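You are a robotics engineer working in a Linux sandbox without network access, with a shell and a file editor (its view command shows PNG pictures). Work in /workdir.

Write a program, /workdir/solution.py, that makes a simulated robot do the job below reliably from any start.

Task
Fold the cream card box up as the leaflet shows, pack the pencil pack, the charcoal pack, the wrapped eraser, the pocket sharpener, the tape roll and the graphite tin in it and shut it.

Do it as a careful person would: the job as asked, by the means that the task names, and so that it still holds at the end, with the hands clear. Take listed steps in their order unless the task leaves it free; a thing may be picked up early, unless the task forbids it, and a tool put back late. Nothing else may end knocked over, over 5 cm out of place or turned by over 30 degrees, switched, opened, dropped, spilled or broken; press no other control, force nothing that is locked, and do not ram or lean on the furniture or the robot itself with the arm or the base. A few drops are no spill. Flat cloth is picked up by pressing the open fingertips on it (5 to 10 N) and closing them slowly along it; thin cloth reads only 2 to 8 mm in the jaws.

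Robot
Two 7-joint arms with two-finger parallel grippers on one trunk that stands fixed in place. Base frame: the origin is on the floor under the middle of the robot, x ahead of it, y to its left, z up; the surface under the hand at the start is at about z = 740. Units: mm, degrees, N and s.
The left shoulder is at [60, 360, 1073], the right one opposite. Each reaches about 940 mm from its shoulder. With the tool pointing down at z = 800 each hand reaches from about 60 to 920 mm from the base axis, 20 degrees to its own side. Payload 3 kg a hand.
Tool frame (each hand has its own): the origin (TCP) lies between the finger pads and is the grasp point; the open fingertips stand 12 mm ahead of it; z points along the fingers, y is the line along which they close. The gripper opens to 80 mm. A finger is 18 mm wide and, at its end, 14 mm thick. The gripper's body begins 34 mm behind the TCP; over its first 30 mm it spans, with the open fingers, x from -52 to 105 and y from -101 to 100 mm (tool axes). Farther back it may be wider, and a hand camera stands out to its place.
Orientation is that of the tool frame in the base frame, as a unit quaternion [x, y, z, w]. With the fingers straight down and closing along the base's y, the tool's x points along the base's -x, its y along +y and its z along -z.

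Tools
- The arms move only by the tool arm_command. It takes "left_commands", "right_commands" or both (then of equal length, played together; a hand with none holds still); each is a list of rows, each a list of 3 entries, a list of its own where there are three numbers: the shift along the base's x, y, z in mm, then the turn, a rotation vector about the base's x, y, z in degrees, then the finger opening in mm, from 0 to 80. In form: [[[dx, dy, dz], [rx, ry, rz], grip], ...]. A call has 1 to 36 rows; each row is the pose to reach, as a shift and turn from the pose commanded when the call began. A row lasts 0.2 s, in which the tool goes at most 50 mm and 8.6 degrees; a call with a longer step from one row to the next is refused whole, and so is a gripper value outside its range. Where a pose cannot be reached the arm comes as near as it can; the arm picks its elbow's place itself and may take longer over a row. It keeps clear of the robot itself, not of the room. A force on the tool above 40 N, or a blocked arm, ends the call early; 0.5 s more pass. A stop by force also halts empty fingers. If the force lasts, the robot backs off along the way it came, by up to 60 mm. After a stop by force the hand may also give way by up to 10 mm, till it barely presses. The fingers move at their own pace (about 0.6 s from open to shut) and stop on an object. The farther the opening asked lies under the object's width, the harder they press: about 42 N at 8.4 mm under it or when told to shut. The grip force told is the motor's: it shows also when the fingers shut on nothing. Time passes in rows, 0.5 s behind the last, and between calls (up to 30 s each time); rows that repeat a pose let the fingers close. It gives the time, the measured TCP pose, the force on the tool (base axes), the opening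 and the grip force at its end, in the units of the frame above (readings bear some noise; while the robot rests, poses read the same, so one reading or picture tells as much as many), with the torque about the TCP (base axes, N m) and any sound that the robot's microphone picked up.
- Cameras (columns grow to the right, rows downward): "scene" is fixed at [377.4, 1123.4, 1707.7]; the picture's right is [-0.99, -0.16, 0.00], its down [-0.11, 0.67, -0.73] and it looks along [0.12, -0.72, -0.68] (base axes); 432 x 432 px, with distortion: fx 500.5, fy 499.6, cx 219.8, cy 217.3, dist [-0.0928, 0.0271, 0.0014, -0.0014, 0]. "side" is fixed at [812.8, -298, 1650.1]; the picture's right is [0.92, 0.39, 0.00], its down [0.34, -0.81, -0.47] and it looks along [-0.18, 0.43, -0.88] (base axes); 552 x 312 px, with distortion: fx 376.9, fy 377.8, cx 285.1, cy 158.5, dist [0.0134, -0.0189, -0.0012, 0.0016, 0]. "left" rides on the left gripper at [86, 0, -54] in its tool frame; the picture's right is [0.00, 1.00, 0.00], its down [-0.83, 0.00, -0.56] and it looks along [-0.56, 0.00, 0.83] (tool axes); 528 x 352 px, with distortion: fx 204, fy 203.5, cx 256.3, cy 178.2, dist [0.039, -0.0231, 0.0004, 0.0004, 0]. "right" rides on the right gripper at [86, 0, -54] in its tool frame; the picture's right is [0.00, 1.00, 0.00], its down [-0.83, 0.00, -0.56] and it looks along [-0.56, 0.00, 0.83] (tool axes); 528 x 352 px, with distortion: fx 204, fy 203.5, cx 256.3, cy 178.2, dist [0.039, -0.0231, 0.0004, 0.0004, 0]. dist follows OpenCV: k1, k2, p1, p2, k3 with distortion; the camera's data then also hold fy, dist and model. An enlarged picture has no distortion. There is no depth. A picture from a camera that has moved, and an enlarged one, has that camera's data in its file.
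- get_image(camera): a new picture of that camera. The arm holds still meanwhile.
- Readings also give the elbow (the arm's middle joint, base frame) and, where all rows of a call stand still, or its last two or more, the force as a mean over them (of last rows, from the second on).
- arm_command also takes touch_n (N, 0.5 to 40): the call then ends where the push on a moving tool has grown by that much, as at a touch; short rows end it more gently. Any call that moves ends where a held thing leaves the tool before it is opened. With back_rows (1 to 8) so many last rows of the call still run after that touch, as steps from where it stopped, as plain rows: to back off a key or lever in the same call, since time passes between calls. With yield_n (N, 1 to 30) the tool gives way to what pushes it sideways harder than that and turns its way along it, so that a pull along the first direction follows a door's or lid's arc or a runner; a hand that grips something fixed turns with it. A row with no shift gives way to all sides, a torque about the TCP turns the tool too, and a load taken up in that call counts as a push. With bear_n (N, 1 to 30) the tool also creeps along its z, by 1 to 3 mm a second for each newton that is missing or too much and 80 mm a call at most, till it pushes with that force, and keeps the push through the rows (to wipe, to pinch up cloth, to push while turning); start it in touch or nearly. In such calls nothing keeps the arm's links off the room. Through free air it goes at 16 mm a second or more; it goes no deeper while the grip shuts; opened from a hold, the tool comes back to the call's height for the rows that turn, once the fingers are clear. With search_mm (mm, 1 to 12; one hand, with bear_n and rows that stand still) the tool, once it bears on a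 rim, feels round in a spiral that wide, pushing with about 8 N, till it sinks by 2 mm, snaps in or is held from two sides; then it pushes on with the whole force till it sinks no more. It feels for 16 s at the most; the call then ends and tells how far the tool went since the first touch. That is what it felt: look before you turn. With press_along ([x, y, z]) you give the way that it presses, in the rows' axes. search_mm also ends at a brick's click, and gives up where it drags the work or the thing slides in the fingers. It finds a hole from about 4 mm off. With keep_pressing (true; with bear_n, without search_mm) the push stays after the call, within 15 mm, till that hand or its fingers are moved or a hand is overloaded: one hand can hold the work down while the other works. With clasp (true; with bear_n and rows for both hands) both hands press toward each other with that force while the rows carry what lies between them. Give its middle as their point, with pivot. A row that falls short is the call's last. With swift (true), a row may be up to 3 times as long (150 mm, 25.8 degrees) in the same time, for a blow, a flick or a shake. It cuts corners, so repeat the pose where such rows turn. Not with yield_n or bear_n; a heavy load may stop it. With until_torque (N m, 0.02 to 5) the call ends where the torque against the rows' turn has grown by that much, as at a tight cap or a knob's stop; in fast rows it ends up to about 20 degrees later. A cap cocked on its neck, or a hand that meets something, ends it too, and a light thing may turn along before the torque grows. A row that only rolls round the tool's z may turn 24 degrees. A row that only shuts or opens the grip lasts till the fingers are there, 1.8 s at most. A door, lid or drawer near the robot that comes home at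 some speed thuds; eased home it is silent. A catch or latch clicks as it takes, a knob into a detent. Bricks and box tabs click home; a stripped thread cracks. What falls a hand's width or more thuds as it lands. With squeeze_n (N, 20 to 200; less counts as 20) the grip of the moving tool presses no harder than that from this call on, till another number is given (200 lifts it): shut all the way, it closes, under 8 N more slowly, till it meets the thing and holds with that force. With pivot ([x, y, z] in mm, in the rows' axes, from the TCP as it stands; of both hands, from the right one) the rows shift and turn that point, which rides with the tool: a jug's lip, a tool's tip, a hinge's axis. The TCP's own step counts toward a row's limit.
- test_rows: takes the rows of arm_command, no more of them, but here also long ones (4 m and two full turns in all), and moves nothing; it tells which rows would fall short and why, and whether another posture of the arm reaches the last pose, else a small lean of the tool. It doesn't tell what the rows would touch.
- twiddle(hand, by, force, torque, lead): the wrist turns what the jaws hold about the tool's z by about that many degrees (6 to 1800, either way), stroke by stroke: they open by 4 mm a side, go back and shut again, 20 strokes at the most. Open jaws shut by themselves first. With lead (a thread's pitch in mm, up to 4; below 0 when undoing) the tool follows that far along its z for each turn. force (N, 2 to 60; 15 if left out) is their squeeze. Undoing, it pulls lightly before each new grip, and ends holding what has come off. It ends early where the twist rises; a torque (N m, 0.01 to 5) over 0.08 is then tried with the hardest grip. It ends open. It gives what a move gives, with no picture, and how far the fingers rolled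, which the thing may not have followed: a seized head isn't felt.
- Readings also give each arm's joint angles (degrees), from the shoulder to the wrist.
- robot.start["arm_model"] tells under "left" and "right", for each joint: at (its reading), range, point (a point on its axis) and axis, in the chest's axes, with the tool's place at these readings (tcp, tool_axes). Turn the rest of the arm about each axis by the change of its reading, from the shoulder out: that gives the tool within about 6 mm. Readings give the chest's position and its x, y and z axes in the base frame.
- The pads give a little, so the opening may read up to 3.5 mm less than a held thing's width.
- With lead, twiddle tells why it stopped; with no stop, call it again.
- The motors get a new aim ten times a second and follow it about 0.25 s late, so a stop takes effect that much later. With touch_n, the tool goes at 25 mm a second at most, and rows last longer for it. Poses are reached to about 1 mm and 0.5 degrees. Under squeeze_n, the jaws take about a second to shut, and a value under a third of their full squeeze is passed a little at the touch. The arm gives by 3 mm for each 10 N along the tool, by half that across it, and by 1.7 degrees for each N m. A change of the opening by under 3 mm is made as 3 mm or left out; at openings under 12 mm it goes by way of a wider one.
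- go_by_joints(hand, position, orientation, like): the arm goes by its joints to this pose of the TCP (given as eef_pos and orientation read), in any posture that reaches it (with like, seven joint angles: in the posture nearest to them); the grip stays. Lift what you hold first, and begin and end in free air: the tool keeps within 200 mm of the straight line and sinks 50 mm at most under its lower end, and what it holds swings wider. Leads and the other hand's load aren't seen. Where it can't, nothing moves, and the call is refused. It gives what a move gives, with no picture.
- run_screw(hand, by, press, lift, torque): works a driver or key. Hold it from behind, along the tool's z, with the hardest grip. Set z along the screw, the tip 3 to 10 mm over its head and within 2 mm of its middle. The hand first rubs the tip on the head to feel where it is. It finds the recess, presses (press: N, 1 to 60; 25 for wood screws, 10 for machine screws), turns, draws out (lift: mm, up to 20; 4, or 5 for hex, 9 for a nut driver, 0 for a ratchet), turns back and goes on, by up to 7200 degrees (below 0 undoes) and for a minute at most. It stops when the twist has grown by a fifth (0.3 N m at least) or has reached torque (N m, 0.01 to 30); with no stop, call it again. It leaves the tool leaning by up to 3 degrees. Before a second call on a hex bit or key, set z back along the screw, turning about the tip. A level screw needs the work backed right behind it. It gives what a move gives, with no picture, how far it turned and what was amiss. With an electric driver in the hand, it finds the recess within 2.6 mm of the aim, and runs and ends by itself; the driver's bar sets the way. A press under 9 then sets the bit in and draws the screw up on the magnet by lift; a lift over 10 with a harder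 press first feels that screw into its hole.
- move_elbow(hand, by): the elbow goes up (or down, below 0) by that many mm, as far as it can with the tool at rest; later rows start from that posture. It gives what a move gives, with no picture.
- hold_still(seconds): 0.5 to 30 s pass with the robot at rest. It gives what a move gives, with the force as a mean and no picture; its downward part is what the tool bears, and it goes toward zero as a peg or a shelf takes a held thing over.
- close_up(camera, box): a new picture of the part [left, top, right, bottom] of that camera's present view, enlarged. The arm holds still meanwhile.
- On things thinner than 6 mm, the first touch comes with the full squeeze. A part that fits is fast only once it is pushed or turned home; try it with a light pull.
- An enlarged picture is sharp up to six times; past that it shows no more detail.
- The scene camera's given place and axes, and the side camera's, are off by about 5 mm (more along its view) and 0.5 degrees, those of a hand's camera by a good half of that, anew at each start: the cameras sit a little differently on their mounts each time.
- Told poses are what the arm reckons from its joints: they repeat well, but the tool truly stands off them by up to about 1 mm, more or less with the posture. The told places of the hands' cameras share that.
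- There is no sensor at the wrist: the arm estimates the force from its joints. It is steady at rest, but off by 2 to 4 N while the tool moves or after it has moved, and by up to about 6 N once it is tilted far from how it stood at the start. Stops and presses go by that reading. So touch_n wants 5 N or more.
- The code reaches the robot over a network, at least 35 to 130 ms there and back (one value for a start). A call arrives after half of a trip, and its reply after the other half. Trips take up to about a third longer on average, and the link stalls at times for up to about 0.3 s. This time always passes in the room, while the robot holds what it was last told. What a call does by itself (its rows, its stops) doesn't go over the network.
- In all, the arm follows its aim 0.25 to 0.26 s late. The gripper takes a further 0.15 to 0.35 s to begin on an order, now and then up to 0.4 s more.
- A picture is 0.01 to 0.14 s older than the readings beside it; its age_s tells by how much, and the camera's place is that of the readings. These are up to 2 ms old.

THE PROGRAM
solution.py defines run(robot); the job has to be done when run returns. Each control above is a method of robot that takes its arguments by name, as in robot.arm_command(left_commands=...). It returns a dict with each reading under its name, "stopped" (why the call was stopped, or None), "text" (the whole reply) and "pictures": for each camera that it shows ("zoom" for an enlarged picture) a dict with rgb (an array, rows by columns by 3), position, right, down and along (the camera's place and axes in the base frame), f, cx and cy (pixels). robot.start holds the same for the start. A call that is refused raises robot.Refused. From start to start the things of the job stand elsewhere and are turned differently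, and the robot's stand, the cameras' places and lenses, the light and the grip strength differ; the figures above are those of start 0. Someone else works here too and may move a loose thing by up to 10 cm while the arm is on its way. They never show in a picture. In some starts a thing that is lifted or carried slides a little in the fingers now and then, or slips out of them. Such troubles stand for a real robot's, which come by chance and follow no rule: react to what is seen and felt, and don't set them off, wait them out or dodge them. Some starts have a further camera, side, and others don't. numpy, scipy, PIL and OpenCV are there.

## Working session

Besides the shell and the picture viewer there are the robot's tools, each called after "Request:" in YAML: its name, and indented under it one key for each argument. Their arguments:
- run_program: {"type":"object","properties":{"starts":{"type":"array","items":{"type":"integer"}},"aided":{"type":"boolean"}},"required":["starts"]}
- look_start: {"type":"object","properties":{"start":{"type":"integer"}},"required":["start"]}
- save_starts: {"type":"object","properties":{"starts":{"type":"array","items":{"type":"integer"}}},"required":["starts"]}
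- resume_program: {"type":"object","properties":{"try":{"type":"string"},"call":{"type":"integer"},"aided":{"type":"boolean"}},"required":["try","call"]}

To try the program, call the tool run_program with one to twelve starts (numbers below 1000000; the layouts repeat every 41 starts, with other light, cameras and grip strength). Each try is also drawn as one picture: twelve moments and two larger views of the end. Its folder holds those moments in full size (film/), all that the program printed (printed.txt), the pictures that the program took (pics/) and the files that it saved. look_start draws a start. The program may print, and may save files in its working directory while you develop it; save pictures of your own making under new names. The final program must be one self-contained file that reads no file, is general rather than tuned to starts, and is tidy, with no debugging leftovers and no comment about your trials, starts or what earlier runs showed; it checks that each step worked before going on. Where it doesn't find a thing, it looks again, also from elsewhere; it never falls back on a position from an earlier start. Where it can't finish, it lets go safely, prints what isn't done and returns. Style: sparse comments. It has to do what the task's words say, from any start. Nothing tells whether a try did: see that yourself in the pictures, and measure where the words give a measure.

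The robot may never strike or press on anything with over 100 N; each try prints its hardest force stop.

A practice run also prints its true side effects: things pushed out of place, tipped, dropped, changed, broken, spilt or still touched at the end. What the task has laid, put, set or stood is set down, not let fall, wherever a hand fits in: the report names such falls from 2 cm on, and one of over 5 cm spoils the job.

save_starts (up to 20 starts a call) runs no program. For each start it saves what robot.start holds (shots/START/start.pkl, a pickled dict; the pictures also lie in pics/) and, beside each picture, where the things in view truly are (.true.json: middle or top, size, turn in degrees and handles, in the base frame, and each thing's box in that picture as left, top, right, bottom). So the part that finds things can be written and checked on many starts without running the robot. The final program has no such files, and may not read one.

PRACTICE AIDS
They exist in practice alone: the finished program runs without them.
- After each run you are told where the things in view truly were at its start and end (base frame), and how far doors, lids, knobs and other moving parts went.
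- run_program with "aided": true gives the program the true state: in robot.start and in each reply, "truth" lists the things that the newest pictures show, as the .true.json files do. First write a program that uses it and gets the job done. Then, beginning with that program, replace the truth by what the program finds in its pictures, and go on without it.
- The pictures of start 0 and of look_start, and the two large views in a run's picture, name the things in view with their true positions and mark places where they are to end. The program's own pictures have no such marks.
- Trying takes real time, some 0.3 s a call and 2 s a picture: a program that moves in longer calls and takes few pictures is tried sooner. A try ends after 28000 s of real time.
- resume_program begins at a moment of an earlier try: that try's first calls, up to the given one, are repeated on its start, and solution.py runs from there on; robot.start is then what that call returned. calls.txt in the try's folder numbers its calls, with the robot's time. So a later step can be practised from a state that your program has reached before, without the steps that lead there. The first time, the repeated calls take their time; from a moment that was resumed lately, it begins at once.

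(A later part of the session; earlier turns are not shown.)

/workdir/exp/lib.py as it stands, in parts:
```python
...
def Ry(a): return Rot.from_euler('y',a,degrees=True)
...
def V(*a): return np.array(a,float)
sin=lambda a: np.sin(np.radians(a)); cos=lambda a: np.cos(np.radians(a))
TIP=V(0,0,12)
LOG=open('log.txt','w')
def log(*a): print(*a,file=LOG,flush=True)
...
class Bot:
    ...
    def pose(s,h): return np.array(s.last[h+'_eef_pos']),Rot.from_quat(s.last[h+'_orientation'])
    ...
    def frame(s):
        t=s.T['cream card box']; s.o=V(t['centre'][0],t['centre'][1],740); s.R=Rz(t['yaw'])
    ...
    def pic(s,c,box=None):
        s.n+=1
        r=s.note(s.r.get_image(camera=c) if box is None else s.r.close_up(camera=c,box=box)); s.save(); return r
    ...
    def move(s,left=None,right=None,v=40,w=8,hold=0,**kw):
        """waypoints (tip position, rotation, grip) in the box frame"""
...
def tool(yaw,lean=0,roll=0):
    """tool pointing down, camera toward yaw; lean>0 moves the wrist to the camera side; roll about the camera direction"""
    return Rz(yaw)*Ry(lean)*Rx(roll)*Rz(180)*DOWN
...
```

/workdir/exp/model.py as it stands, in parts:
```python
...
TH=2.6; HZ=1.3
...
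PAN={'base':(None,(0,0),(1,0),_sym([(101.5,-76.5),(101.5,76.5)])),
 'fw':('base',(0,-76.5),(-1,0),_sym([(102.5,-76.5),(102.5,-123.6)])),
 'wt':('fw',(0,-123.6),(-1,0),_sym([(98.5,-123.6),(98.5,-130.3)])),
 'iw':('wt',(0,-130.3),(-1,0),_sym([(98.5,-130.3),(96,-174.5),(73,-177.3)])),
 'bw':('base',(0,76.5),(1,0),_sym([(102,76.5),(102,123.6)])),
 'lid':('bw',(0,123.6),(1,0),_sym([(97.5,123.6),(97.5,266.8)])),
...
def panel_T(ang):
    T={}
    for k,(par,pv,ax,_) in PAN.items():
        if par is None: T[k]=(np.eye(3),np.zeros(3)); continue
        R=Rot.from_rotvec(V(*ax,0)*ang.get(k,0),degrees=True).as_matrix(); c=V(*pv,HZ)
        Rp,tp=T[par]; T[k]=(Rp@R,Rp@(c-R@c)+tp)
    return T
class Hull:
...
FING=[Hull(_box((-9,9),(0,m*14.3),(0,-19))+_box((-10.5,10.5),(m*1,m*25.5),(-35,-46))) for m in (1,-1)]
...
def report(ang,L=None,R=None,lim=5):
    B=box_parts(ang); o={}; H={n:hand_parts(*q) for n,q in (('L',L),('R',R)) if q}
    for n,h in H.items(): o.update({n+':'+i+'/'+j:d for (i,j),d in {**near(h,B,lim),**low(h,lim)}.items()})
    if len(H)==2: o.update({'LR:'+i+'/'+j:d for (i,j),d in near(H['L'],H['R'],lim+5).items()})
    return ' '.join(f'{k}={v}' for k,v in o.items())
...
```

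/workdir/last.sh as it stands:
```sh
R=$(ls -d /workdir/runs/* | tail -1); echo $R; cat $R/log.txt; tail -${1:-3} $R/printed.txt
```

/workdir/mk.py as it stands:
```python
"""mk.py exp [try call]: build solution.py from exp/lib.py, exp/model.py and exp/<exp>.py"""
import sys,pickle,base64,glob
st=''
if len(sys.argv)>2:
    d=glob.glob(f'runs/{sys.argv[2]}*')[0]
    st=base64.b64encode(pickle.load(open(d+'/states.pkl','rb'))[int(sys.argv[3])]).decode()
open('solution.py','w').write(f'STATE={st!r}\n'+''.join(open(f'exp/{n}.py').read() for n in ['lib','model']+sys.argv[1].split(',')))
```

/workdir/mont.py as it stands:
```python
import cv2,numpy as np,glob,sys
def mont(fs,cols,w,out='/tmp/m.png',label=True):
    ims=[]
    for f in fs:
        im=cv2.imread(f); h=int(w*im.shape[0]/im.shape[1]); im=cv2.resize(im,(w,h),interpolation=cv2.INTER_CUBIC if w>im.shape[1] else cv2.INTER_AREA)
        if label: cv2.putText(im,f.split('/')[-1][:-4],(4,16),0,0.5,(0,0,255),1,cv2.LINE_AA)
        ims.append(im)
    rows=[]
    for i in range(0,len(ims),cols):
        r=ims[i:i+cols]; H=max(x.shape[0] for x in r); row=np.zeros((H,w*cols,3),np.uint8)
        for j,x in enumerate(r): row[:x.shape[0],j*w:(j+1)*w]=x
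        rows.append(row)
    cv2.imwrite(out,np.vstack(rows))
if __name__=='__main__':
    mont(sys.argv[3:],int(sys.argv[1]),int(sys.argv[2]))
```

```bash
cd /workdir; ls pics | head -30; ls start0/pics; ls runs/020_start2 runs/020_start2/pics runs/020_start2/film; cat runs/020_start2/log.txt; cat runs/021_start2/log.txt; cat exp/e3.py
```

```text
000_left.json
000_left.png
000_right.json
000_right.png
000_scene.json
000_scene.png
000_side.json
000_side.png
runs/020_start2:
calls.txt
film
film.png
log.txt
pics
printed.txt
solution.py
states.pkl

runs/020_start2/film:
00_0s.png
01_14s.png
02_20s.png
03_33s.png
04_45s.png
05_60s.png
06_66s.png
07_77s.png
08_88s.png
09_99s.png
10_109s.png
11_109s.png

runs/020_start2/pics:
000_left.json
000_left.png
000_right.json
000_right.png
000_scene.json
000_scene.png
000_side.json
000_side.png
002_left.json
002_left.png
054_left.json
054_left.png
055_right.json
055_right.png
056_scene.json
056_scene.png
  4 hold       L[-114.9   -0.9   14.2][0.2 1.3 0.7] R[54.7  0.2  3.5][ 6.7 -6.4 23.4] box[-0.1  1.   1. ]0/0 
  6 pre        L[-108.6   -0.1    2.6][-14.4  -0.9   1.8] R[54.7  0.4  3.4][ 7.5 -6.6 23.9] box[-0.1  1.   1. ]0/0 
  7 40         L[-99.   -0.2  30.8][-15.    0.1   5.3] R[54.9  0.5  3.4][ 7.6 -6.3 23.6] box[-0.1  1.   1. ]0/0 Ls=37.1
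  8 rel        L[-111.5   -0.4   24.2][1.  1.1 0.9] R[54.9  0.5  3.5][ 7.1 -5.8 23.5] box[-0.1  1.   1. ]0/0 Ls=13.6
  9 rel        L[-174.6   -0.6   30.1][0.2 1.3 1.4] R[54.7  0.7  3.5][ 6.8 -5.9 23.6] box[-0.1  1.   1. ]0/0 Ls=13.6
 12            L[-168.1   -0.6    4. ][-0.2  0.6  1.3] R[19.2  0.2  3.6][ 2.7 -4.3 21.1] box[-1.1  1.9  1. ]0/0 Ls=13.6
 13 a45        L[-142.7    0.2   20.6][-8.7  0.9  1.7] R[19.2  0.3  3.6][ 3.3 -4.1 21.2] box[-1.1  1.9  1. ]0/0 Ls=43.1
 14   rel      L[-154.4   -0.2    4.2][1.9 1.6 0.1] R[19.2  0.3  3.6][ 2.9 -3.9 21.1] box[-1.1  1.9  1. ]0/0 Ls=19.3
 15 a60        L[-131.9    0.3   27.9][-4.8  1.5 -0. ] R[19.2  0.4  3.6][ 3.  -3.8 21.1] box[-1.1  1.9  1. ]0/0 Ls=60.1
 16   rel      L[-150.4   -0.5    7.2][0.9 1.3 0.4] R[19.2  0.5  3.7][ 2.8 -3.6 21. ] box[-1.1  1.9  1. ]0/0 Ls=28.6
 17 a75        L[-119.2   -0.7   28.5][-4.7  0.7  0.1] R[19.2  0.5  3.6][ 2.8 -3.5 21.1] box[-1.1  1.9  1. ]0/0 Ls=77.3
 18   rel      L[-144.1   -0.6   17.5][0.6 1.6 0.8] R[19.1  0.6  3.7][ 2.7 -3.3 20.9] box[-1.1  1.9  1. ]0/0 Ls=40.5
 19 a90        L[-111.7   -0.    29. ][-5.3  0.2  0.9] R[19.2  0.9  3.6][ 2.7 -3.2 20.9] box[-1.1  1.9  1. ]0/0 Ls=91.5
 20  +5s       L[-111.4   -0.1   28.9][-4.8  0.2  0.9] R[19.3  0.9  3.6][ 2.7 -3.1 20.9] box[-1.1  1.9  1. ]0/0 Ls=92.1
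 21   rel      L[-135.6   -0.6   25.7][0.7 1.3 0.9] R[19.2  1.   3.6][ 2.4 -2.9 20.7] box[-1.1  1.9  1. ]0/0 Ls=54.7
 22 a90        L[-110.6   -0.5   28.9][-4.9  1.1  0.5] R[19.2  1.   3.6][ 2.5 -2.9 20.7] box[-1.1  1.9  1. ]0/0 Ls=94.0
 23  +5s       L[-110.5   -0.5   28.9][-4.9  1.1  0.6] R[19.2  1.1  3.6][ 2.5 -2.8 20.7] box[-1.1  1.9  1. ]0/0 Ls=94.1
 24   rel      L[-135.3   -0.5   25.5][1.1 1.4 0.9] R[19.2  1.1  3.6][ 2.2 -2.6 20.6] box[-1.1  1.9  1. ]0/0 Ls=55.2
 25 a100       L[-105.     0.3   29. ][-4.2  1.1  1.2] R[19.2  1.1  3.6][ 2.2 -2.6 20.7] box[-1.1  1.9  1. ]0/0 Ls=103.9
 26   rel      L[-128.2   -0.6   29.5][0.2 1.3 0.1] R[19.2  1.2  3.6][ 2.2 -2.5 20.6] box[-1.1  1.9  1. ]0/0 Ls=65.1
 27 a110       L[-99.5   0.2  30.1][-4.6  0.9  1.7] R[19.2  1.2  3.6][ 2.1 -2.4 20.6] box[-1.2  2.9  1. ]0/0 Ls=112.8
 28   rel      L[-119.9   -0.6   29.1][ 0.1  0.8 -0.2] R[19.1  1.2  3.6][ 2.1 -2.4 20.6] box[-1.2  2.9  1. ]0/0 Ls=76.5
 29 a120       L[-94.2   0.2  28.1][-4.2  2.   1.2] R[19.2  1.2  3.6][ 2.2 -2.5 20.6] box[-1.2  2.9  1. ]0/0 Ls=122.5
 30  +5s       L[-94.1   0.2  28.1][-4.1  1.9  1.3] R[19.2  1.3  3.6][ 2.2 -2.4 20.6] box[-1.2  2.9  1. ]0/0 Ls=122.6
 31   rel      L[-114.9   -0.6   28.6][0.7 1.5 1.2] R[19.1  1.3  3.6][ 2.1 -2.3 20.6] box[-1.2  2.9  1. ]0/0 Ls=86.0
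 32 a130       L[-88.7   0.1  24.1][0.1 2.6 4. ] R[19.1  1.3  3.6][ 1.8 -2.2 20.5] box[-1.2  2.9  1. ]0/0 Ls=133.5
 33   rel      L[-109.9   -0.5   29. ][0.7 0.8 1.1] R[19.1  1.3  3.6][ 1.9 -2.2 20.5] box[-1.2  2.9  1. ]0/0 Ls=95.6
 34 a140       L[-87.7  -0.1  20.9][-2.3 -0.1 13.4] R[19.1  1.4  3.6][ 1.5 -1.7 20.1] box[-1.2  2.9  1. ]0/0 Ls=139.0 LF=-8.7 LB=-8.7
 35   rel      L[-103.7   -0.7   29. ][-0.7  1.2  1.2] R[19.1  1.4  3.6][ 1.9 -2.1 20.5] box[-1.2  2.9  1. ]0/0 Ls=106.6 LF=-1.0 LB=-1.0
 36   rel      L[-103.8   -0.7   29. ][-0.6  1.2  1.3] R[19.   1.4  3.6][ 1.8 -2.  20.4] box[-1.2  2.9  1. ]0/0 Ls=106.6 LF=-1.0 LB=-1.0
 23 a92        L[-109.    -0.2   29.7][-5.1  0.9  0.5] R[19.2  0.7  3.4][ 2.4 -2.8 20.7] box[-1.1  1.9  1. ]0/0 Ls=96.4
 24   rel      L[-148.5   -0.5   10.7][0.3 0.8 0.1] R[19.2  0.8  3.4][ 2.1 -2.7 20.5] box[-1.1  1.9  1. ]0/0 Ls=54.6
 25 a105       L[-102.2   -0.2   29.7][-4.   1.2  1.9] R[19.2  0.8  3.4][ 2.2 -2.7 20.5] box[-1.1  1.9  1. ]0/0 Ls=108.8
 26   rel      L[-148.6   -0.8   10.4][0.6 1.1 0.8] R[19.2  0.8  3.4][ 2.  -2.6 20.6] box[-1.1  1.9  1. ]0/0 Ls=57.8
 27 a118       L[-95.   -0.   29.1][-4.3  1.7  0. ] R[19.2  0.9  3.4][ 2.3 -2.5 20.8] box[-1.1  1.9  1. ]0/0 Ls=120.6
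 28   rel      L[-149.    -0.3   10.3][0.5 1.2 1.2] R[19.1  0.9  3.4][ 2.  -2.5 20.6] box[-1.2  2.9  1. ]0/0 Ls=63.0
 29 a128       L[-90.6   0.   25.3][-3.   1.6  3. ] R[19.1  0.9  3.4][ 2.  -2.4 20.4] box[-1.2  2.9  1. ]0/0 Ls=130.2
 30   rel      L[-148.2   -0.6   11. ][0.4 1.6 0.6] R[19.1  0.9  3.4][ 1.8 -2.4 20.6] box[-1.2  2.9  1. ]0/0 Ls=68.4
 32 a128       L[-90.2  -0.1  24.8][-3.3  2.   3. ] R[19.1  1.   3.4][ 1.7 -2.2 20.5] box[-1.2  2.9  1. ]0/0 Ls=131.3
 33   rel      L[-148.8   -0.5   10.6][0.7 1.4 1.7] R[19.1  1.   3.4][ 1.5 -2.1 20.4] box[-1.2  2.9  1. ]0/0 Ls=77.2
 34 a128       L[-89.9  -0.1  24.8][-2.4  2.2  2.7] R[18.9  1.1  3.4][ 1.2 -1.9 20.2] box[-1.2  2.9  1. ]0/0 Ls=131.7
 35   rel      L[-148.9   -0.6   10.5][0.9 1.5 1.2] R[19.   1.1  3.3][ 3.1 -2.1 22.3] box[-1.2  2.9  1. ]0/0 Ls=77.5
 36   rel      L[-148.8   -0.6   10.5][0.9 1.4 1.2] R[18.9  1.2  3.3][ 3.  -1.9 22.2] box[-1.2  2.9  1. ]1/0 Ls=77.5
 37   rel      L[-148.9   -0.6   10.5][0.9 1.5 1.3] R[18.7  1.2  3.3][ 2.6 -1.7 22.2] box[-1.2  2.9  1. ]1/0 Ls=77.5
 38   rel      L[-148.9   -0.6   10.5][0.9 1.5 1.3] R[18.4  1.5  3.5][ 2.4 -1.6 22.1] box[-1.2  2.9  1. ]1/0 Ls=77.5
def run(robot):
    b=Bot(robot)
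    def P(x,z,t=20):
        R=tool(180,t); return (V(x,0,z)+R.apply([9,0,0]),R,0)
    def touch(a,z,t=20):
        lo,hi=-175,-101.5-(z-1.3)/np.tan(np.radians(a))
        for i in range(12):
            m=(lo+hi)/2
            if dist(hand_parts(*P(m,z,t))['f+'],box_parts({'Ls':a})['Ls'])>0: lo=m
            else: hi=m
        return lo
    Z=lambda a: max(7,min(47*sin(a)-10,32))
    cur=92
    for a,hold in ((92,0),(105,0),(118,0),(128,0),(128,30),(128,0)):
        b.move(left=[P(touch(x,Z(x))+1.5,Z(x)) for x in np.linspace(cur,a,5)],v=8,hold=1+hold); b.st('a%d'%a)
        b.move(left=[P(touch(x,Z(x))-1,Z(x)) for x in np.linspace(a,30,6)],v=8,hold=2); b.st('  rel')
        cur=b.now['Ls']
    for i in range(3): b.move(left=(None,),hold=35); b.st('  rel')
```

View /workdir/runs/020_start2/film.png

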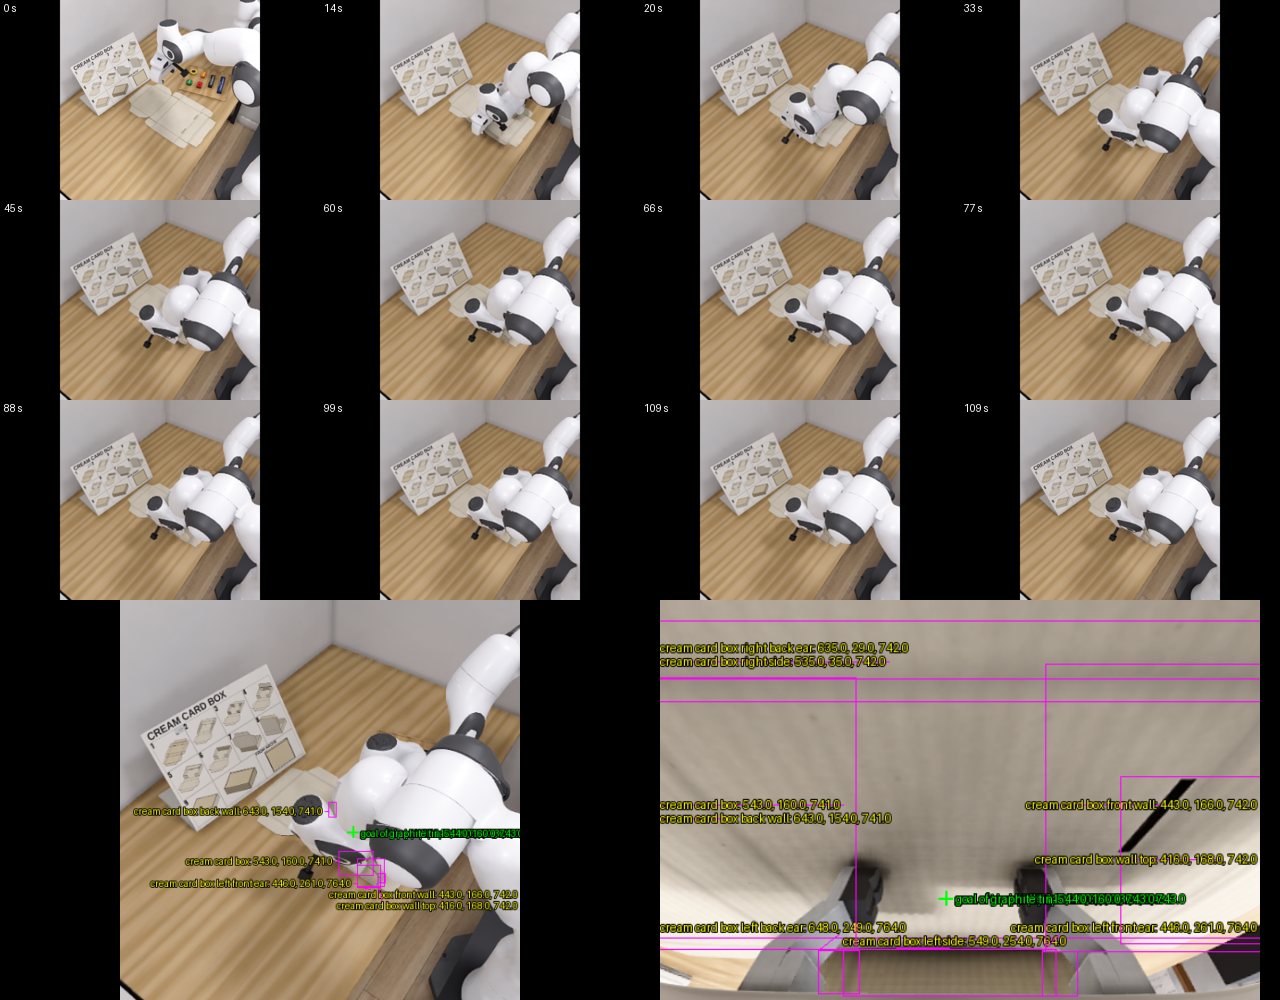

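```bash
cd /workdir; ls runs/003_start2/pics | head -60; ls pics; python3 -c "
import json
t=json.load(open('shots/2/pics/000_scene.true.json'))
for x in (t if isinstance(t,list) else t.get('things',t)): print(x)
"
```

```text
000_left.json
000_left.png
000_right.json
000_right.png
000_scene.json
000_scene.png
000_side.json
000_side.png
001_zoom.json
001_zoom.png
002_zoom.json
002_zoom.png
003_zoom.json
003_zoom.png
004_zoom.json
004_zoom.png
005_zoom.json
005_zoom.png
006_zoom.json
006_zoom.png
{'name': 'cream card box', 'centre': [540.0, 159.0, 741.0], 'size': [203.0, 153.0, 3.0], 'yaw': -94.0, 'tilt': 0, 'foot_top_z': [740.0, 743.0], 'box': [208, 216, 305, 297]}
{'name': 'pencil pack', 'centre': [459.0, -186.0, 753.0], 'size': [135.0, 28.0, 17.0], 'yaw': 105.0, 'tilt': 0, 'foot_top_z': [745.0, 762.0], 'box': [338, 164, 358, 203]}
{'name': 'cream card box inside', 'top': [542.0, 159.0, 743.0], 'size': [176.0, 116.0], 'yaw': -94.0}
{'name': 'charcoal pack', 'centre': [521.0, -179.0, 753.0], 'size': [100.0, 26.0, 17.0], 'yaw': 105.0, 'tilt': 0, 'foot_top_z': [745.0, 762.0], 'box': [319, 161, 336, 191]}
{'name': 'wrapped eraser', 'centre': [590.0, -200.0, 753.0], 'size': [46.0, 24.0, 16.0], 'yaw': 105.0, 'tilt': 0, 'foot_top_z': [745.0, 761.0], 'box': [303, 154, 315, 170]}
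{'name': 'pocket sharpener', 'centre': [565.0, -108.0, 755.0], 'size': [40.0, 28.0, 20.0], 'yaw': 105.0, 'tilt': 0, 'foot_top_z': [745.0, 765.0], 'box': [295, 176, 308, 192]}
{'name': 'tape roll', 'centre': [652.0, -184.0, 754.0], 'size': [46.0, 44.0, 18.0], 'yaw': 105.0, 'tilt': 0, 'foot_top_z': [745.0, 763.0], 'box': [280, 149, 296, 164]}
{'name': 'graphite tin', 'centre': [627.0, -91.0, 754.0], 'size': [40.0, 40.0, 19.0], 'yaw': 105.0, 'tilt': 0, 'foot_top_z': [745.0, 764.0], 'box': [272, 171, 287, 186]}
{'name': 'cream card box back wall', 'centre': [640.0, 152.0, 741.0], 'moves': 'turns', 'axis': [-0.06, -1.0, 0.0], 'pivot': [617.0, 154.0, 741.0], 'now': -0.0, 'shut_open': [90.0, 0.0], 'box': [193, 207, 257, 264]}
{'name': 'goods tray', 'centre': [551.0, -161.0, 746.0], 'size': [230.0, 280.0, 12.0], 'yaw': 105.0, 'tilt': 0, 'foot_top_z': [740.0, 752.0], 'box': [256, 140, 371, 219]}
{'name': 'cream card box lid', 'centre': [735.0, 147.0, 741.0], 'moves': 'turns', 'axis': [-0.06, -1.0, 0.0], 'pivot': [664.0, 151.0, 741.0], 'now': 0.0, 'shut_open': [90.0, 0.0], 'box': [153, 184, 242, 253]}
{'name': 'cream card box left back ear', 'centre': [647.0, 277.0, 741.0], 'handles': [[667.0, 266.0, 741.0]], 'moves': 'turns', 'axis': [-0.06, -1.0, 0.0], 'pivot': [621.0, 280.0, 741.0], 'now': 0.0, 'shut_open': [90.0, 0.0], 'box': [183, 255, 208, 277]}
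{'name': 'cream card box right back ear', 'centre': [632.0, 28.0, 741.0], 'handles': [[652.0, 31.0, 741.0]], 'moves': 'turns', 'axis': [-0.06, -1.0, 0.0], 'pivot': [605.0, 29.0, 741.0], 'now': 0.0, 'shut_open': [90.0, 0.0], 'box': [242, 199, 267, 216]}
{'name': 'cream card box left side', 'centre': [548.0, 284.0, 741.0], 'moves': 'turns', 'axis': [1.0, -0.06, 0.0], 'pivot': [546.0, 260.0, 741.0], 'now': 0.0, 'shut_open': [90.0, 0.0], 'box': [196, 265, 257, 311]}
{'name': 'cream card box right side', 'centre': [532.0, 34.0, 741.0], 'moves': 'turns', 'axis': [-1.0, 0.06, 0.0], 'pivot': [534.0, 57.0, 741.0], 'now': 0.0, 'shut_open': [90.0, 0.0], 'box': [258, 206, 314, 243]}
{'name': 'cream card box left lid wing', 'centre': [745.0, 261.0, 741.0], 'handles': [[757.0, 273.0, 741.0]], 'moves': 'turns', 'axis': [1.0, -0.06, 0.0], 'pivot': [741.0, 243.0, 741.0], 'now': 0.0, 'shut_open': [90.0, 0.0], 'box': [149, 227, 192, 255]}
```

```bash
cd /workdir; python3 mont.py 2 700 runs/003_start2/pics/00[1-6]_zoom.png; python3 -c "
from PIL import Image
import glob
for f in sorted(glob.glob('runs/00[34]_start2/pics/*zoom.png')): print(f,Image.open(f).size)"
```

```text
runs/003_start2/pics/001_zoom.png (432, 432)
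runs/003_start2/pics/002_zoom.png (432, 432)
runs/003_start2/pics/003_zoom.png (432, 432)
runs/003_start2/pics/004_zoom.png (432, 432)
runs/003_start2/pics/005_zoom.png (432, 432)
runs/003_start2/pics/006_zoom.png (432, 432)
runs/004_start2/pics/004_zoom.png (528, 354)
runs/004_start2/pics/008_zoom.png (528, 354)
```

View /tmp/m.png

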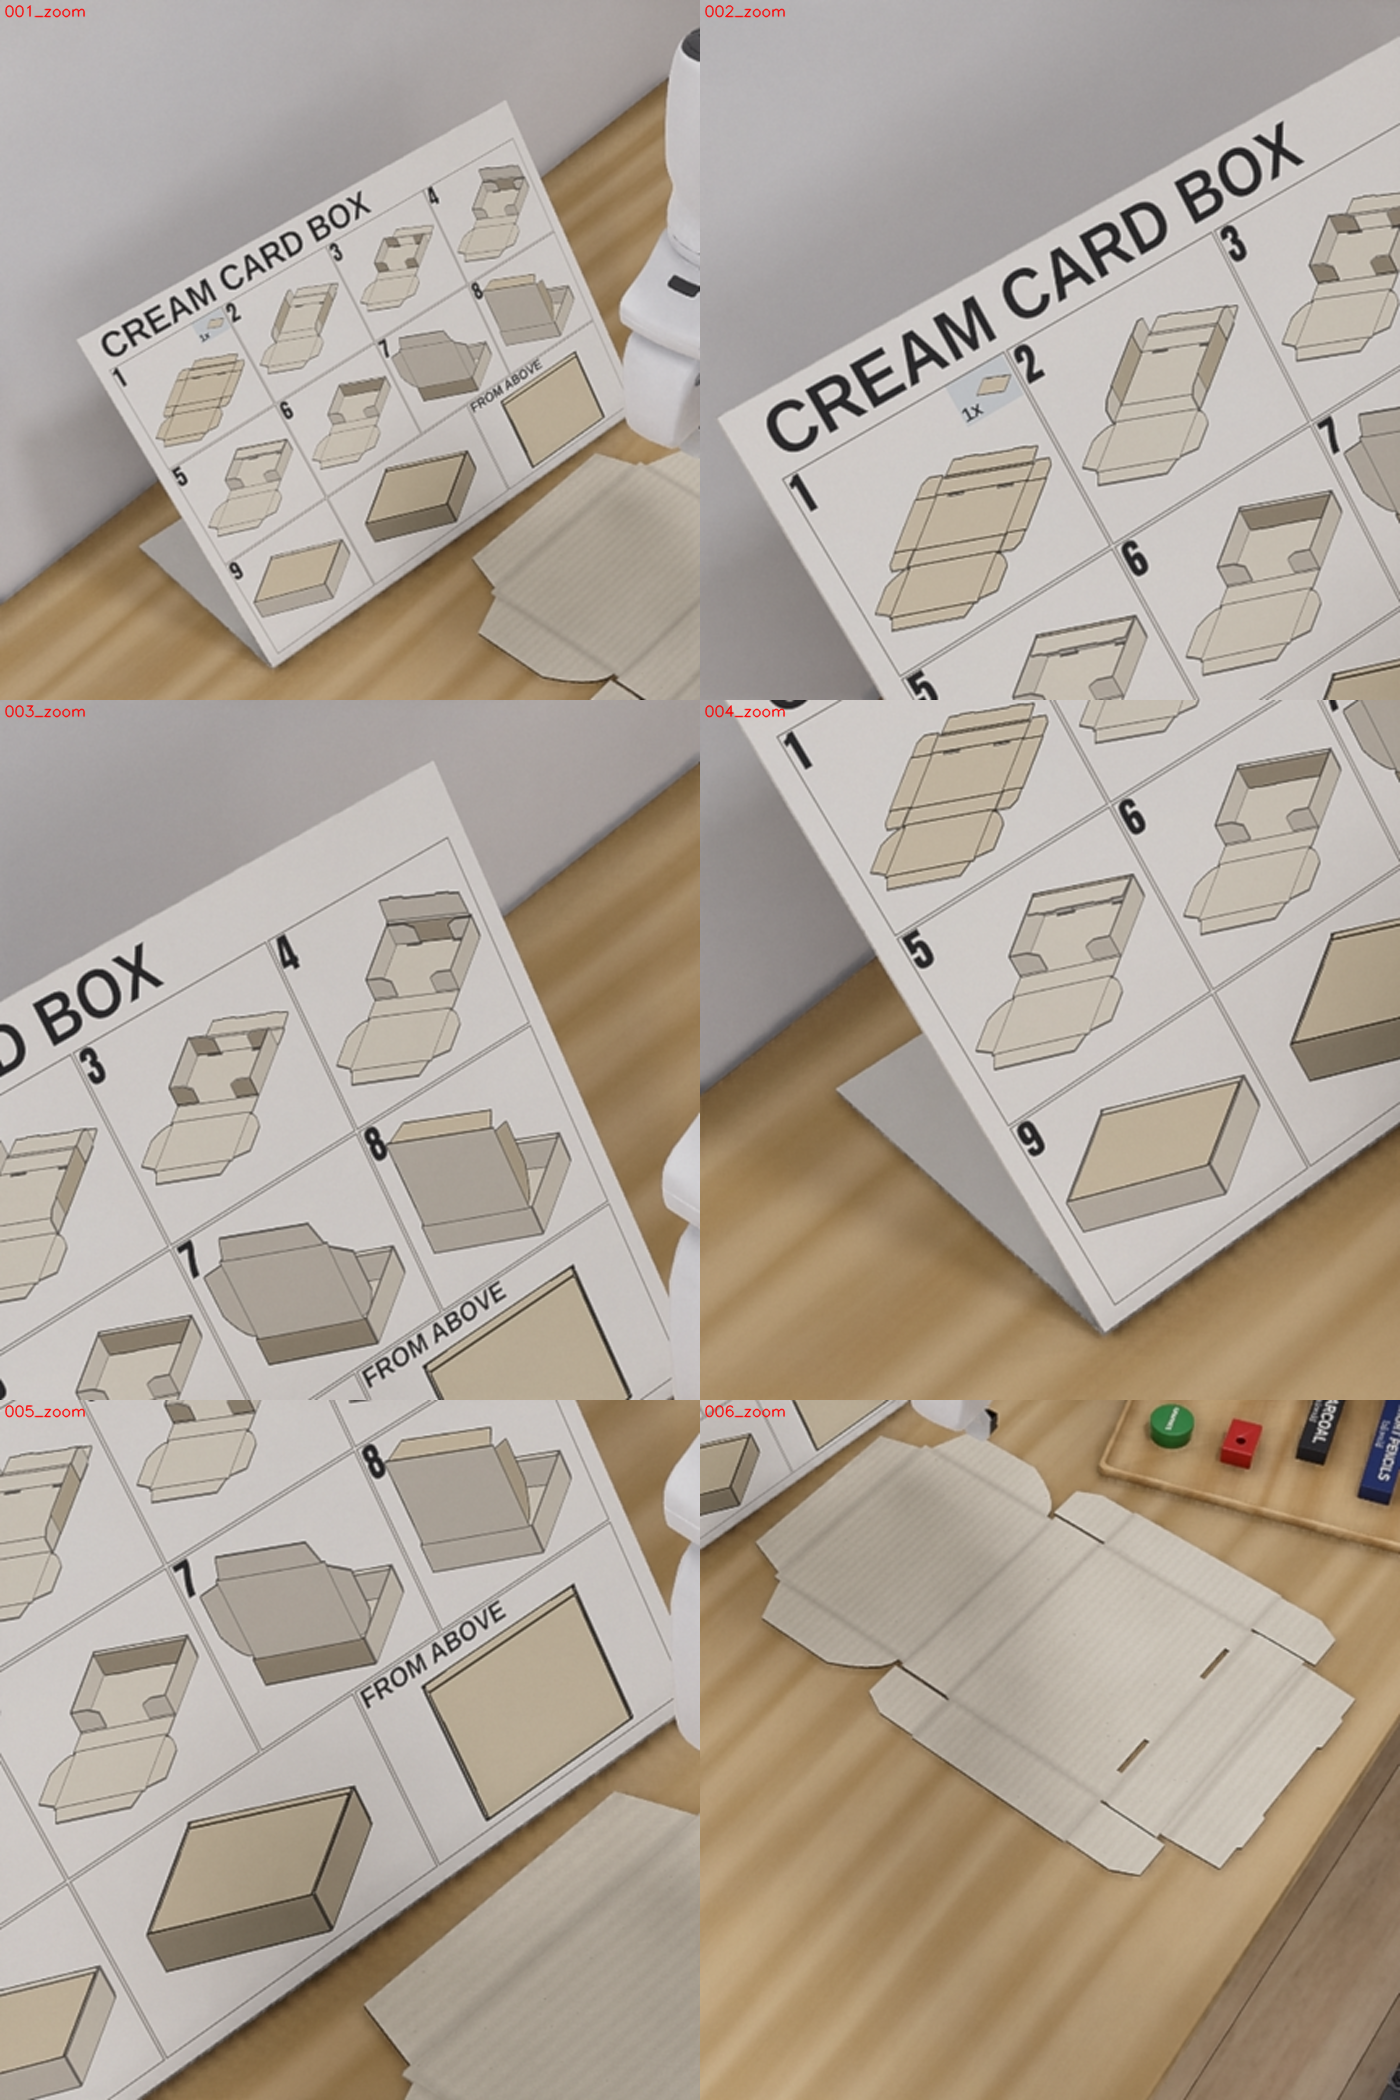

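```bash
cd /workdir; cat > exp/e4.py <<'EOF'
def run(robot):
    b=Bot(robot); b.frame()
    b.move(left=((0,0,150),tool(270),80))
    b.pic('left')
    b.move(left=((0,0,15),)); 
    for z in (-1,-4,-8):
        b.move(left=((0,0,z),),v=3,hold=2); b.st('press%d'%z)
        b.move(left=((-40,0,z),),v=8,hold=2); b.st(' x')
        b.move(left=((-40,-30,z),),v=8,hold=2); b.st(' y')
        b.move(left=((-40,-30,z),tool(285)),w=3,hold=2); b.st(' rot')
        b.move(left=((0,0,z),tool(270)),v=8,w=3,hold=2); b.st(' back')
        b.move(left=((0,0,15),),v=8,hold=2); b.st(' up')
    b.move(left=((0,0,200),)); b.pic('left')
EOF
python3 mk.py e4
```

```text
(no output)
```

Request:
run_program:
  starts: [2]
  aided: true

```text
start 2: the program crashed; ended at 24 s after 15 calls; force stops 1, the hardest at 40 N; side effects: set box is still touched; picture: runs/022_start2/film.png
truly, at the start (base frame, mm): cream card box middle [540.0, 159.0, 741.0], turned -94.0 degrees; pencil pack middle [459.0, -186.0, 753.0], turned 105.0 degrees; cream card box inside top [542.0, 159.0, 743.0], turned -94.0 degrees; charcoal pack middle [521.0, -179.0, 753.0], turned 105.0 degrees; wrapped eraser middle [590.0, -200.0, 753.0], turned 105.0 degrees; pocket sharpener middle [565.0, -108.0, 755.0], turned 105.0 degrees; tape roll middle [652.0, -184.0, 754.0], turned 105.0 degrees; graphite tin middle [627.0, -91.0, 754.0], turned 105.0 degrees; cream card box back wall middle [640.0, 152.0, 741.0], turned to -0.0 degrees (shut 90.0, open 0.0); goods tray middle [551.0, -161.0, 746.0], turned 105.0 degrees; cream card box lid middle [735.0, 147.0, 741.0], turned to 0.0 degrees (shut 90.0, open 0.0); cream card box left back ear middle [647.0, 277.0, 741.0], turned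 to 0.0 degrees (shut 90.0, open 0.0); cream card box right back ear middle [632.0, 28.0, 741.0], turned to 0.0 degrees (shut 90.0, open 0.0); cream card box left side middle [548.0, 284.0, 741.0], turned to 0.0 degrees (shut 90.0, open 0.0); cream card box right side middle [532.0, 34.0, 741.0], turned to 0.0 degrees (shut 90.0, open 0.0); cream card box left lid wing middle [745.0, 261.0, 741.0], turned to 0.0 degrees (shut 90.0, open 0.0)
truly, at the end (base frame, mm): cream card box middle [511.0, 192.0, 741.0], turned -97.0 degrees; pencil pack middle [459.0, -186.0, 753.0], turned 105.0 degrees; cream card box inside top [513.0, 192.0, 743.0], turned -97.0 degrees; charcoal pack middle [521.0, -179.0, 753.0], turned 105.0 degrees; wrapped eraser middle [590.0, -200.0, 753.0], turned 105.0 degrees; pocket sharpener middle [565.0, -108.0, 755.0], turned 105.0 degrees; tape roll middle [652.0, -184.0, 754.0], turned 105.0 degrees; graphite tin middle [627.0, -91.0, 754.0], turned 105.0 degrees; cream card box back wall middle [611.0, 181.0, 741.0], turned to -0.0 degrees (shut 90.0, open 0.0); cream card box front wall middle [411.0, 204.0, 742.0], turned to 0.0 degrees (shut 90.0, open 0.0); cream card box left side middle [525.0, 317.0, 742.0], turned to 0.0 degrees (shut 90.0, open 0.0); cream card box wall top middle [385.0, 207.0, 742.0], turned to 0.0 degrees (shut 90.0, open 0.0); cream card box right side middle [497.0, 68.0, 742.0], turned to 0.0 degrees (shut 90.0, open 0.0); cream card box left back ear middle [624.0, 305.0, 742.0], turned to 0.1 degrees (shut 90.0, open 0.0); cream card box inner wall middle [359.0, 210.0, 742.0], turned to 0.0 degrees (shut 90.0, open 0.0); cream card box left front ear middle [424.0, 328.0, 742.0], turned to 0.0 degrees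 (shut 90.0, open 0.0)
truly, parts that move: cream card box back wall turns from 90 (shut) to 0 (open) degrees: -0 at the start, -0 to -0 on the way, -0 at the end; cream card box lid turns from 90 (shut) to 0 (open) degrees: 0 at the start, 0 to 0 on the way, 0 at the end; cream card box left back ear turns from 90 (shut) to 0 (open) degrees: 0 at the start, 0 to 0.1 on the way, 0.1 at the end; cream card box right back ear turns from 90 (shut) to 0 (open) degrees: 0 at the start, 0 to 0 on the way, 0 at the end; cream card box left side turns from 90 (shut) to 0 (open) degrees: 0 at the start, 0 to 0 on the way, 0 at the end; cream card box right side turns from 90 (shut) to 0 (open) degrees: 0 at the start, 0 to 0 on the way, 0 at the end; cream card box left lid wing turns from 90 (shut) to 0 (open) degrees: 0 at the start, 0 to 0 on the way, 0 at the end; cream card box front wall turns from 90 (shut) to 0 (open) degrees: -0 at the start, -0 to -0 on the way, 0 at the end
Traceback (most recent call last):
  File "solution.py", line 180, in run
    b.move(left=((0,0,z),tool(270)),v=8,w=3,hold=2); b.st(' back')
    ~~~~~~^^^^^^^^^^^^^^^^^^^^^^^^^^^^^^^^^^^^^^^^^
  File "solution.py", line 86, in move
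    if s.strict and not kw.get('touch_n'): s.st('halt'); s.pic('scene'); raise SystemError('halt')
                                                                         ^^^^^^^^^^^^^^^^^^^^^^^^^
SystemError: halt
```

```bash
cd /workdir; sh last.sh
```

```text
/workdir/runs/022_start2
  4 press-1    L[-0.1  0.5  3.1][ 0.3 -4.  10.7] R[424.8 -56.4 235.8][-0.6  0.8 -0.6] box[0. 0. 1.]0/0 
  5  x         L[-37.7   1.4   3.2][ 4.4 -0.1 11.9] R[424.9 -56.4 235.7][-0.7  0.9 -0.3] box[-27.1   1.1   1. ]-1/0 
  6  y         L[-39.8 -26.5   3.1][ 0.   5.  10.3] R[424.8 -56.3 235.7][-0.8  0.9 -0.3] box[-28.5 -22.    1. ]-1/0 
  7  rot       L[-40.2 -27.7   3.1][-0.7  2.1 10.7] R[424.8 -56.3 235.7][-0.7  1.1 -0.3] box[-28.4 -24.    1. ]0/0 
  8  back      L[-0.3  0.2  3.1][-1.8 -2.9 13.4] R[424.8 -56.5 235.8][ 0.   0.7 -0.1] box[-2.6 -6.2  1. ]-2/0 
  9  up        L[-0.3 -0.1 14.4][ 0.5 -0.1 -0.6] R[424.7 -56.2 235.7][ 0.   0.7 -0.1] box[-2.6 -6.2  2. ]-2/0 
 10 press-4    L[0.3 0.8 3. ][-0.5 -4.9 18.1] R[424.8 -56.6 235.8][ 0.   0.7 -0.1] box[-2.6 -6.2  1. ]-2/0 
 11  x         L[-36.4   2.4   3. ][ 7.  -0.6 18.1] R[424.9 -56.5 235.8][-0.1  0.6 -0. ] box[-29.7  -5.1   1. ]-3/0 
 12  y         L[-39.2 -25.5   3.3][ 0.7  6.2 16. ] R[424.9 -56.4 235.7][-0.1  0.6 -0. ] box[-32.  -30.3   1. ]-3/0 
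 13  rot       L[-39.4 -27.2   3.1][-1.   1.6 15.8] R[424.8 -56.5 235.8][-0.3  0.3 -0.7] box[-31.9 -31.3   1. ]-2/0 
   >> stopped in row 2 (left hand): the force on the tool passed its limit at 40 N (the readings are from after the stop); the commanded pose is now the measured one
 14 halt       L[-39.4 -27.3   3.3][-0.3  1.   2.8] R[424.8 -56.2 235.7][-0.6  0.4 -0.7] box[-30.9 -31.2   1. ]-3/0 
    if s.strict and not kw.get('touch_n'): s.st('halt'); s.pic('scene'); raise SystemError('halt')
                                                                         ^^^^^^^^^^^^^^^^^^^^^^^^^
SystemError: halt
```

```bash
cd /workdir
cat > exp/steps.py <<'EOF'
HAND={-1:'left',1:'right'}; SN={-1:'L',1:'R'}
FPTS={1:Hull(FING[0].v,0.7).s,-1:Hull(FING[1].v,0.7).s}
def meet(ang,panel,p,d,R,g,f,push=0):
    """slide the hand from p along d till finger f touches the panel"""
    M,t=panel_T(ang)[panel]; d=V(*d)/np.linalg.norm(d)
    q=(R.apply(FPTS[f]+V(0,f*g/2,0))+p-t)@M; e=d@M
    s=((0 if e[2]>0 else TH)-q[:,2])/e[2]; hit=q[:,:2]+s[:,None]*e[:2]
    eq=ConvexHull(np.array(PAN[panel][3])).equations
    ok=(hit@eq[:,:2].T+eq[:,2]).max(1)<0
    return V(*p)+d*(s[ok].min()+push)
def spot(ang,panel,x,y,z=0):
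    M,t=panel_T(ang)[panel]; return M@V(x,y,z)+t
def mv(b,m,work=None,hold_=None,**kw):
    return b.move(**{HAND[m]:work,HAND[-m]:hold_},**kw)
def side(b,m):
    out=90-90*m; S=SN[m]+'s'
    def P(x,z): R=Ry(3*m)*tool(270); return (V(m*x,0,z)+Ry(3*m).apply([-40*m,0,0]),R,80)
    mv(b,m,P(160,150),((-55*m,0,150),tool(180-out,10),60)); b.pic(HAND[m])
    mv(b,m,P(158,15),((-55*m,0,15),))
    mv(b,m,None,((-55*m,0,-8),),v=4,hold=2); b.st('hold')
    pre=6
    mv(b,m,[P(154,0.3),P(151,0.3)],v=5,hold=1)
    mv(b,m,P(148.5-pre,0.5),v=2,hold=1); b.st('pre')
    mv(b,m,[P(101.5+(47-pre)*cos(a),0.5+(47-pre)*sin(a)) for a in (3,6,9,12,16,20,25,30,35,40)],v=3); b.st('40')
    mv(b,m,P(152,22),v=5); b.st('rel')
    mv(b,m,[P(160,70),((m*175,0,70),tool(out),0),((m*170,0,30),tool(out,20))])
    mv(b,m,None,[((-55*m,0,15),),((-20*m,0,15),tool(180-out,10),60)],v=10); mv(b,m,None,((-20*m,0,-7),),v=4,hold=2)
    R=tool(out,20); Z=lambda a: max(4,min(47*sin(a)-13,29))
    Q=lambda a,push:(meet({S:a},S,V(m*200,0,Z(a)),(-m,0,0),R,0,1,push),R,0)
    mv(b,m,((m*166,0,4),R,0),v=8,hold=1)
    mv(b,m,[Q(a,1.5) for a in range(14,129,6)],v=5,hold=25); b.st('over')
    mv(b,m,[Q(a,-1) for a in range(128,55,-12)]+[((m*140,0,70),)],v=8); b.st('rel')
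    mv(b,m,((m*140,0,150),tool(270),80),((-55*m,0,150),))
def ear(b,m,e,g=50,pinch=11,hold=5):
    """e=-1 front, +1 back"""
    S=SN[m]+'s'; E=SN[m]+('F' if e<0 else 'B'); R=tool(270); sa=b.now.get(S,77); z=22
    def Q(a,push=0):
        ang={S:sa,E:a}; n=panel_T(ang)[E][0][:,2]*V(1,1,0); n/=np.linalg.norm(n)
        p=spot(ang,E,m*130,e*(73.2+33)); p[2]=z
        return (meet(ang,E,p+V(m*(g/2+7),0,0)-30*n,n,R,g,m,push),R,g)
    p0=Q(0,-9)[0]
    mv(b,m,[(p0+V(0,0,60),R,g),(p0,)],v=25)
    for A in ((0,15,30,45),(60,75,90),(105,120,135)):
        mv(b,m,[Q(a) for a in A],v=7); b.st(f'{E}{A[-1]}')
    c=V(m*104,e*(73.2-31),z)
    mv(b,m,(c,),v=6); b.st('astride')
    mv(b,m,(c,R,pinch),hold=3+hold); b.st('pinch'); log('    grip',b.last[HAND[m]+'_grip_width'],b.last[HAND[m]+'_grasp_force'])
    mv(b,m,(c,R,g),hold=3)
    mv(b,m,(c+V(0,0,60),),v=10); b.st('rel')
def ears(b,m,**kw):
    out=90-90*m
    mv(b,m,((m*125,0,150),tool(270),80),((-42*m,0,150),tool(180-out),60)); b.pic(HAND[m])
    mv(b,m,None,((-42*m,0,15),)); mv(b,m,None,((-42*m,0,-3),),v=4,hold=2); b.st('hold')
    for e in (-1,1): ear(b,m,e,**kw)
    mv(b,m,((m*125,0,150),),((-42*m,0,150),))
EOF
cat > exp/e5.py <<'EOF'
def run(robot):
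    b=Bot(robot); b.frame()
    side(b,-1); b.frame()
    side(b,1); b.frame()
    ears(b,-1); b.frame()
    ears(b,1); b.frame()
    b.move(left=((-150,0,220),tool(180),80),right=((150,0,220),tool(0),80)); b.pic('left'); b.pic('right'); b.pic('scene'); b.st('end')
EOF
cat > off.py <<'EOF'
"""offline import of the experiment library"""
import sys
STATE=''
for n in ['lib','model','steps']:
    exec(open(f'/workdir/exp/{n}.py').read().replace("open('log.txt','w')","sys.stdout"))
EOF
python3 - <<'EOF'
from off import *
for m in (-1,1):
  for e in (-1,1):
    g=50;S=SN[m]+'s'; E=SN[m]+('F' if e<0 else 'B'); R=tool(270); sa=77; z=22
    def Q(a,push=0):
        ang={S:sa,E:a}; n=panel_T(ang)[E][0][:,2]*V(1,1,0); n/=np.linalg.norm(n)
        p=spot(ang,E,m*130,e*(73.2+33)); p[2]=z
        return (meet(ang,E,p+V(m*(g/2+7),0,0)-30*n,n,R,g,m,push),R,g)
    if m<0:
      for a in range(0,136,15):
        q=Q(a); print(a,q[0],report({'Ls':77,'Rs':77,E:a},q,((42,0,3),tool(0),60)))
    else: print(Q(45)[0])
EOF
python3 mk.py steps,e5
```

```text
0 [-159.6 -106.2   22. ] L:f-/LF=-0.1 R:f+/base=0.4 R:f-/base=0.4 R:f+/table=3.0 R:f-/table=3.0
15 [-152.8 -110.9   22. ] L:f-/LF=-0.1 R:f+/base=0.4 R:f-/base=0.4 R:f+/table=3.0 R:f-/table=3.0
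30 [-144.  -113.7   22. ] L:f-/LF=0.3 R:f+/base=0.4 R:f-/base=0.4 R:f+/table=3.0 R:f-/table=3.0
45 [-133.2 -113.    22. ] L:f-/LF=0.4 R:f+/base=0.4 R:f-/base=0.4 R:f+/table=3.0 R:f-/table=3.0
60 [-121.9 -107.3   22. ] L:f-/LF=-0.1 R:f+/base=0.4 R:f-/base=0.4 R:f+/table=3.0 R:f-/table=3.0
75 [-113.   -97.5   22. ] L:f-/LF=0.2 R:f+/base=0.4 R:f-/base=0.4 R:f+/table=3.0 R:f-/table=3.0
90 [-107.8  -84.8   22. ] L:f-/LF=-0.1 R:f+/base=0.4 R:f-/base=0.4 R:f+/table=3.0 R:f-/table=3.0
105 [-105.7  -76.9   22. ] L:f-/LF=-0.0 R:f+/base=0.4 R:f-/base=0.4 R:f+/table=3.0 R:f-/table=3.0
120 [-105.1  -69.    22. ] L:f-/LF=0.0 R:f+/base=0.4 R:f-/base=0.4 R:f+/table=3.0 R:f-/table=3.0
135 [-107.   -60.3   22. ] L:f-/LF=0.0 R:f+/base=0.4 R:f-/base=0.4 R:f+/table=3.0 R:f-/table=3.0
0 [-159.6  106.2   22. ] L:f-/LB=-0.1 R:f+/base=0.4 R:f-/base=0.4 R:f+/table=3.0 R:f-/table=3.0
15 [-152.8  110.9   22. ] L:f-/LB=0.0 R:f+/base=0.4 R:f-/base=0.4 R:f+/table=3.0 R:f-/table=3.0
30 [-144.   113.7   22. ] L:f-/LB=0.1 R:f+/base=0.4 R:f-/base=0.4 R:f+/table=3.0 R:f-/table=3.0
45 [-132.6  112.4   22. ] L:f-/LB=0.5 R:f+/base=0.4 R:f-/base=0.4 R:f+/table=3.0 R:f-/table=3.0
60 [-121.6  106.7   22. ] L:f-/LB=0.4 R:f+/base=0.4 R:f-/base=0.4 R:f+/table=3.0 R:f-/table=3.0
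75 [-112.9   97.1   22. ] L:f-/LB=0.2 R:f+/base=0.4 R:f-/base=0.4 R:f+/table=3.0 R:f-/table=3.0
90 [-107.8   84.8   22. ] L:f-/LB=-0.1 R:f+/base=0.4 R:f-/base=0.4 R:f+/table=3.0 R:f-/table=3.0
105 [-105.7   76.9   22. ] L:f-/LB=-0.0 R:f+/base=0.4 R:f-/base=0.4 R:f+/table=3.0 R:f-/table=3.0
120 [-105.1   69.    22. ] L:f-/LB=0.0 R:f+/base=0.4 R:f-/base=0.4 R:f+/table=3.0 R:f-/table=3.0
135 [-107.    60.3   22. ] L:f-/LB=-0.0 R:f+/base=0.4 R:f-/base=0.4 R:f+/table=3.0 R:f-/table=3.0
[ 133.2 -113.    22. ]
[132.6 112.4  22. ]
```

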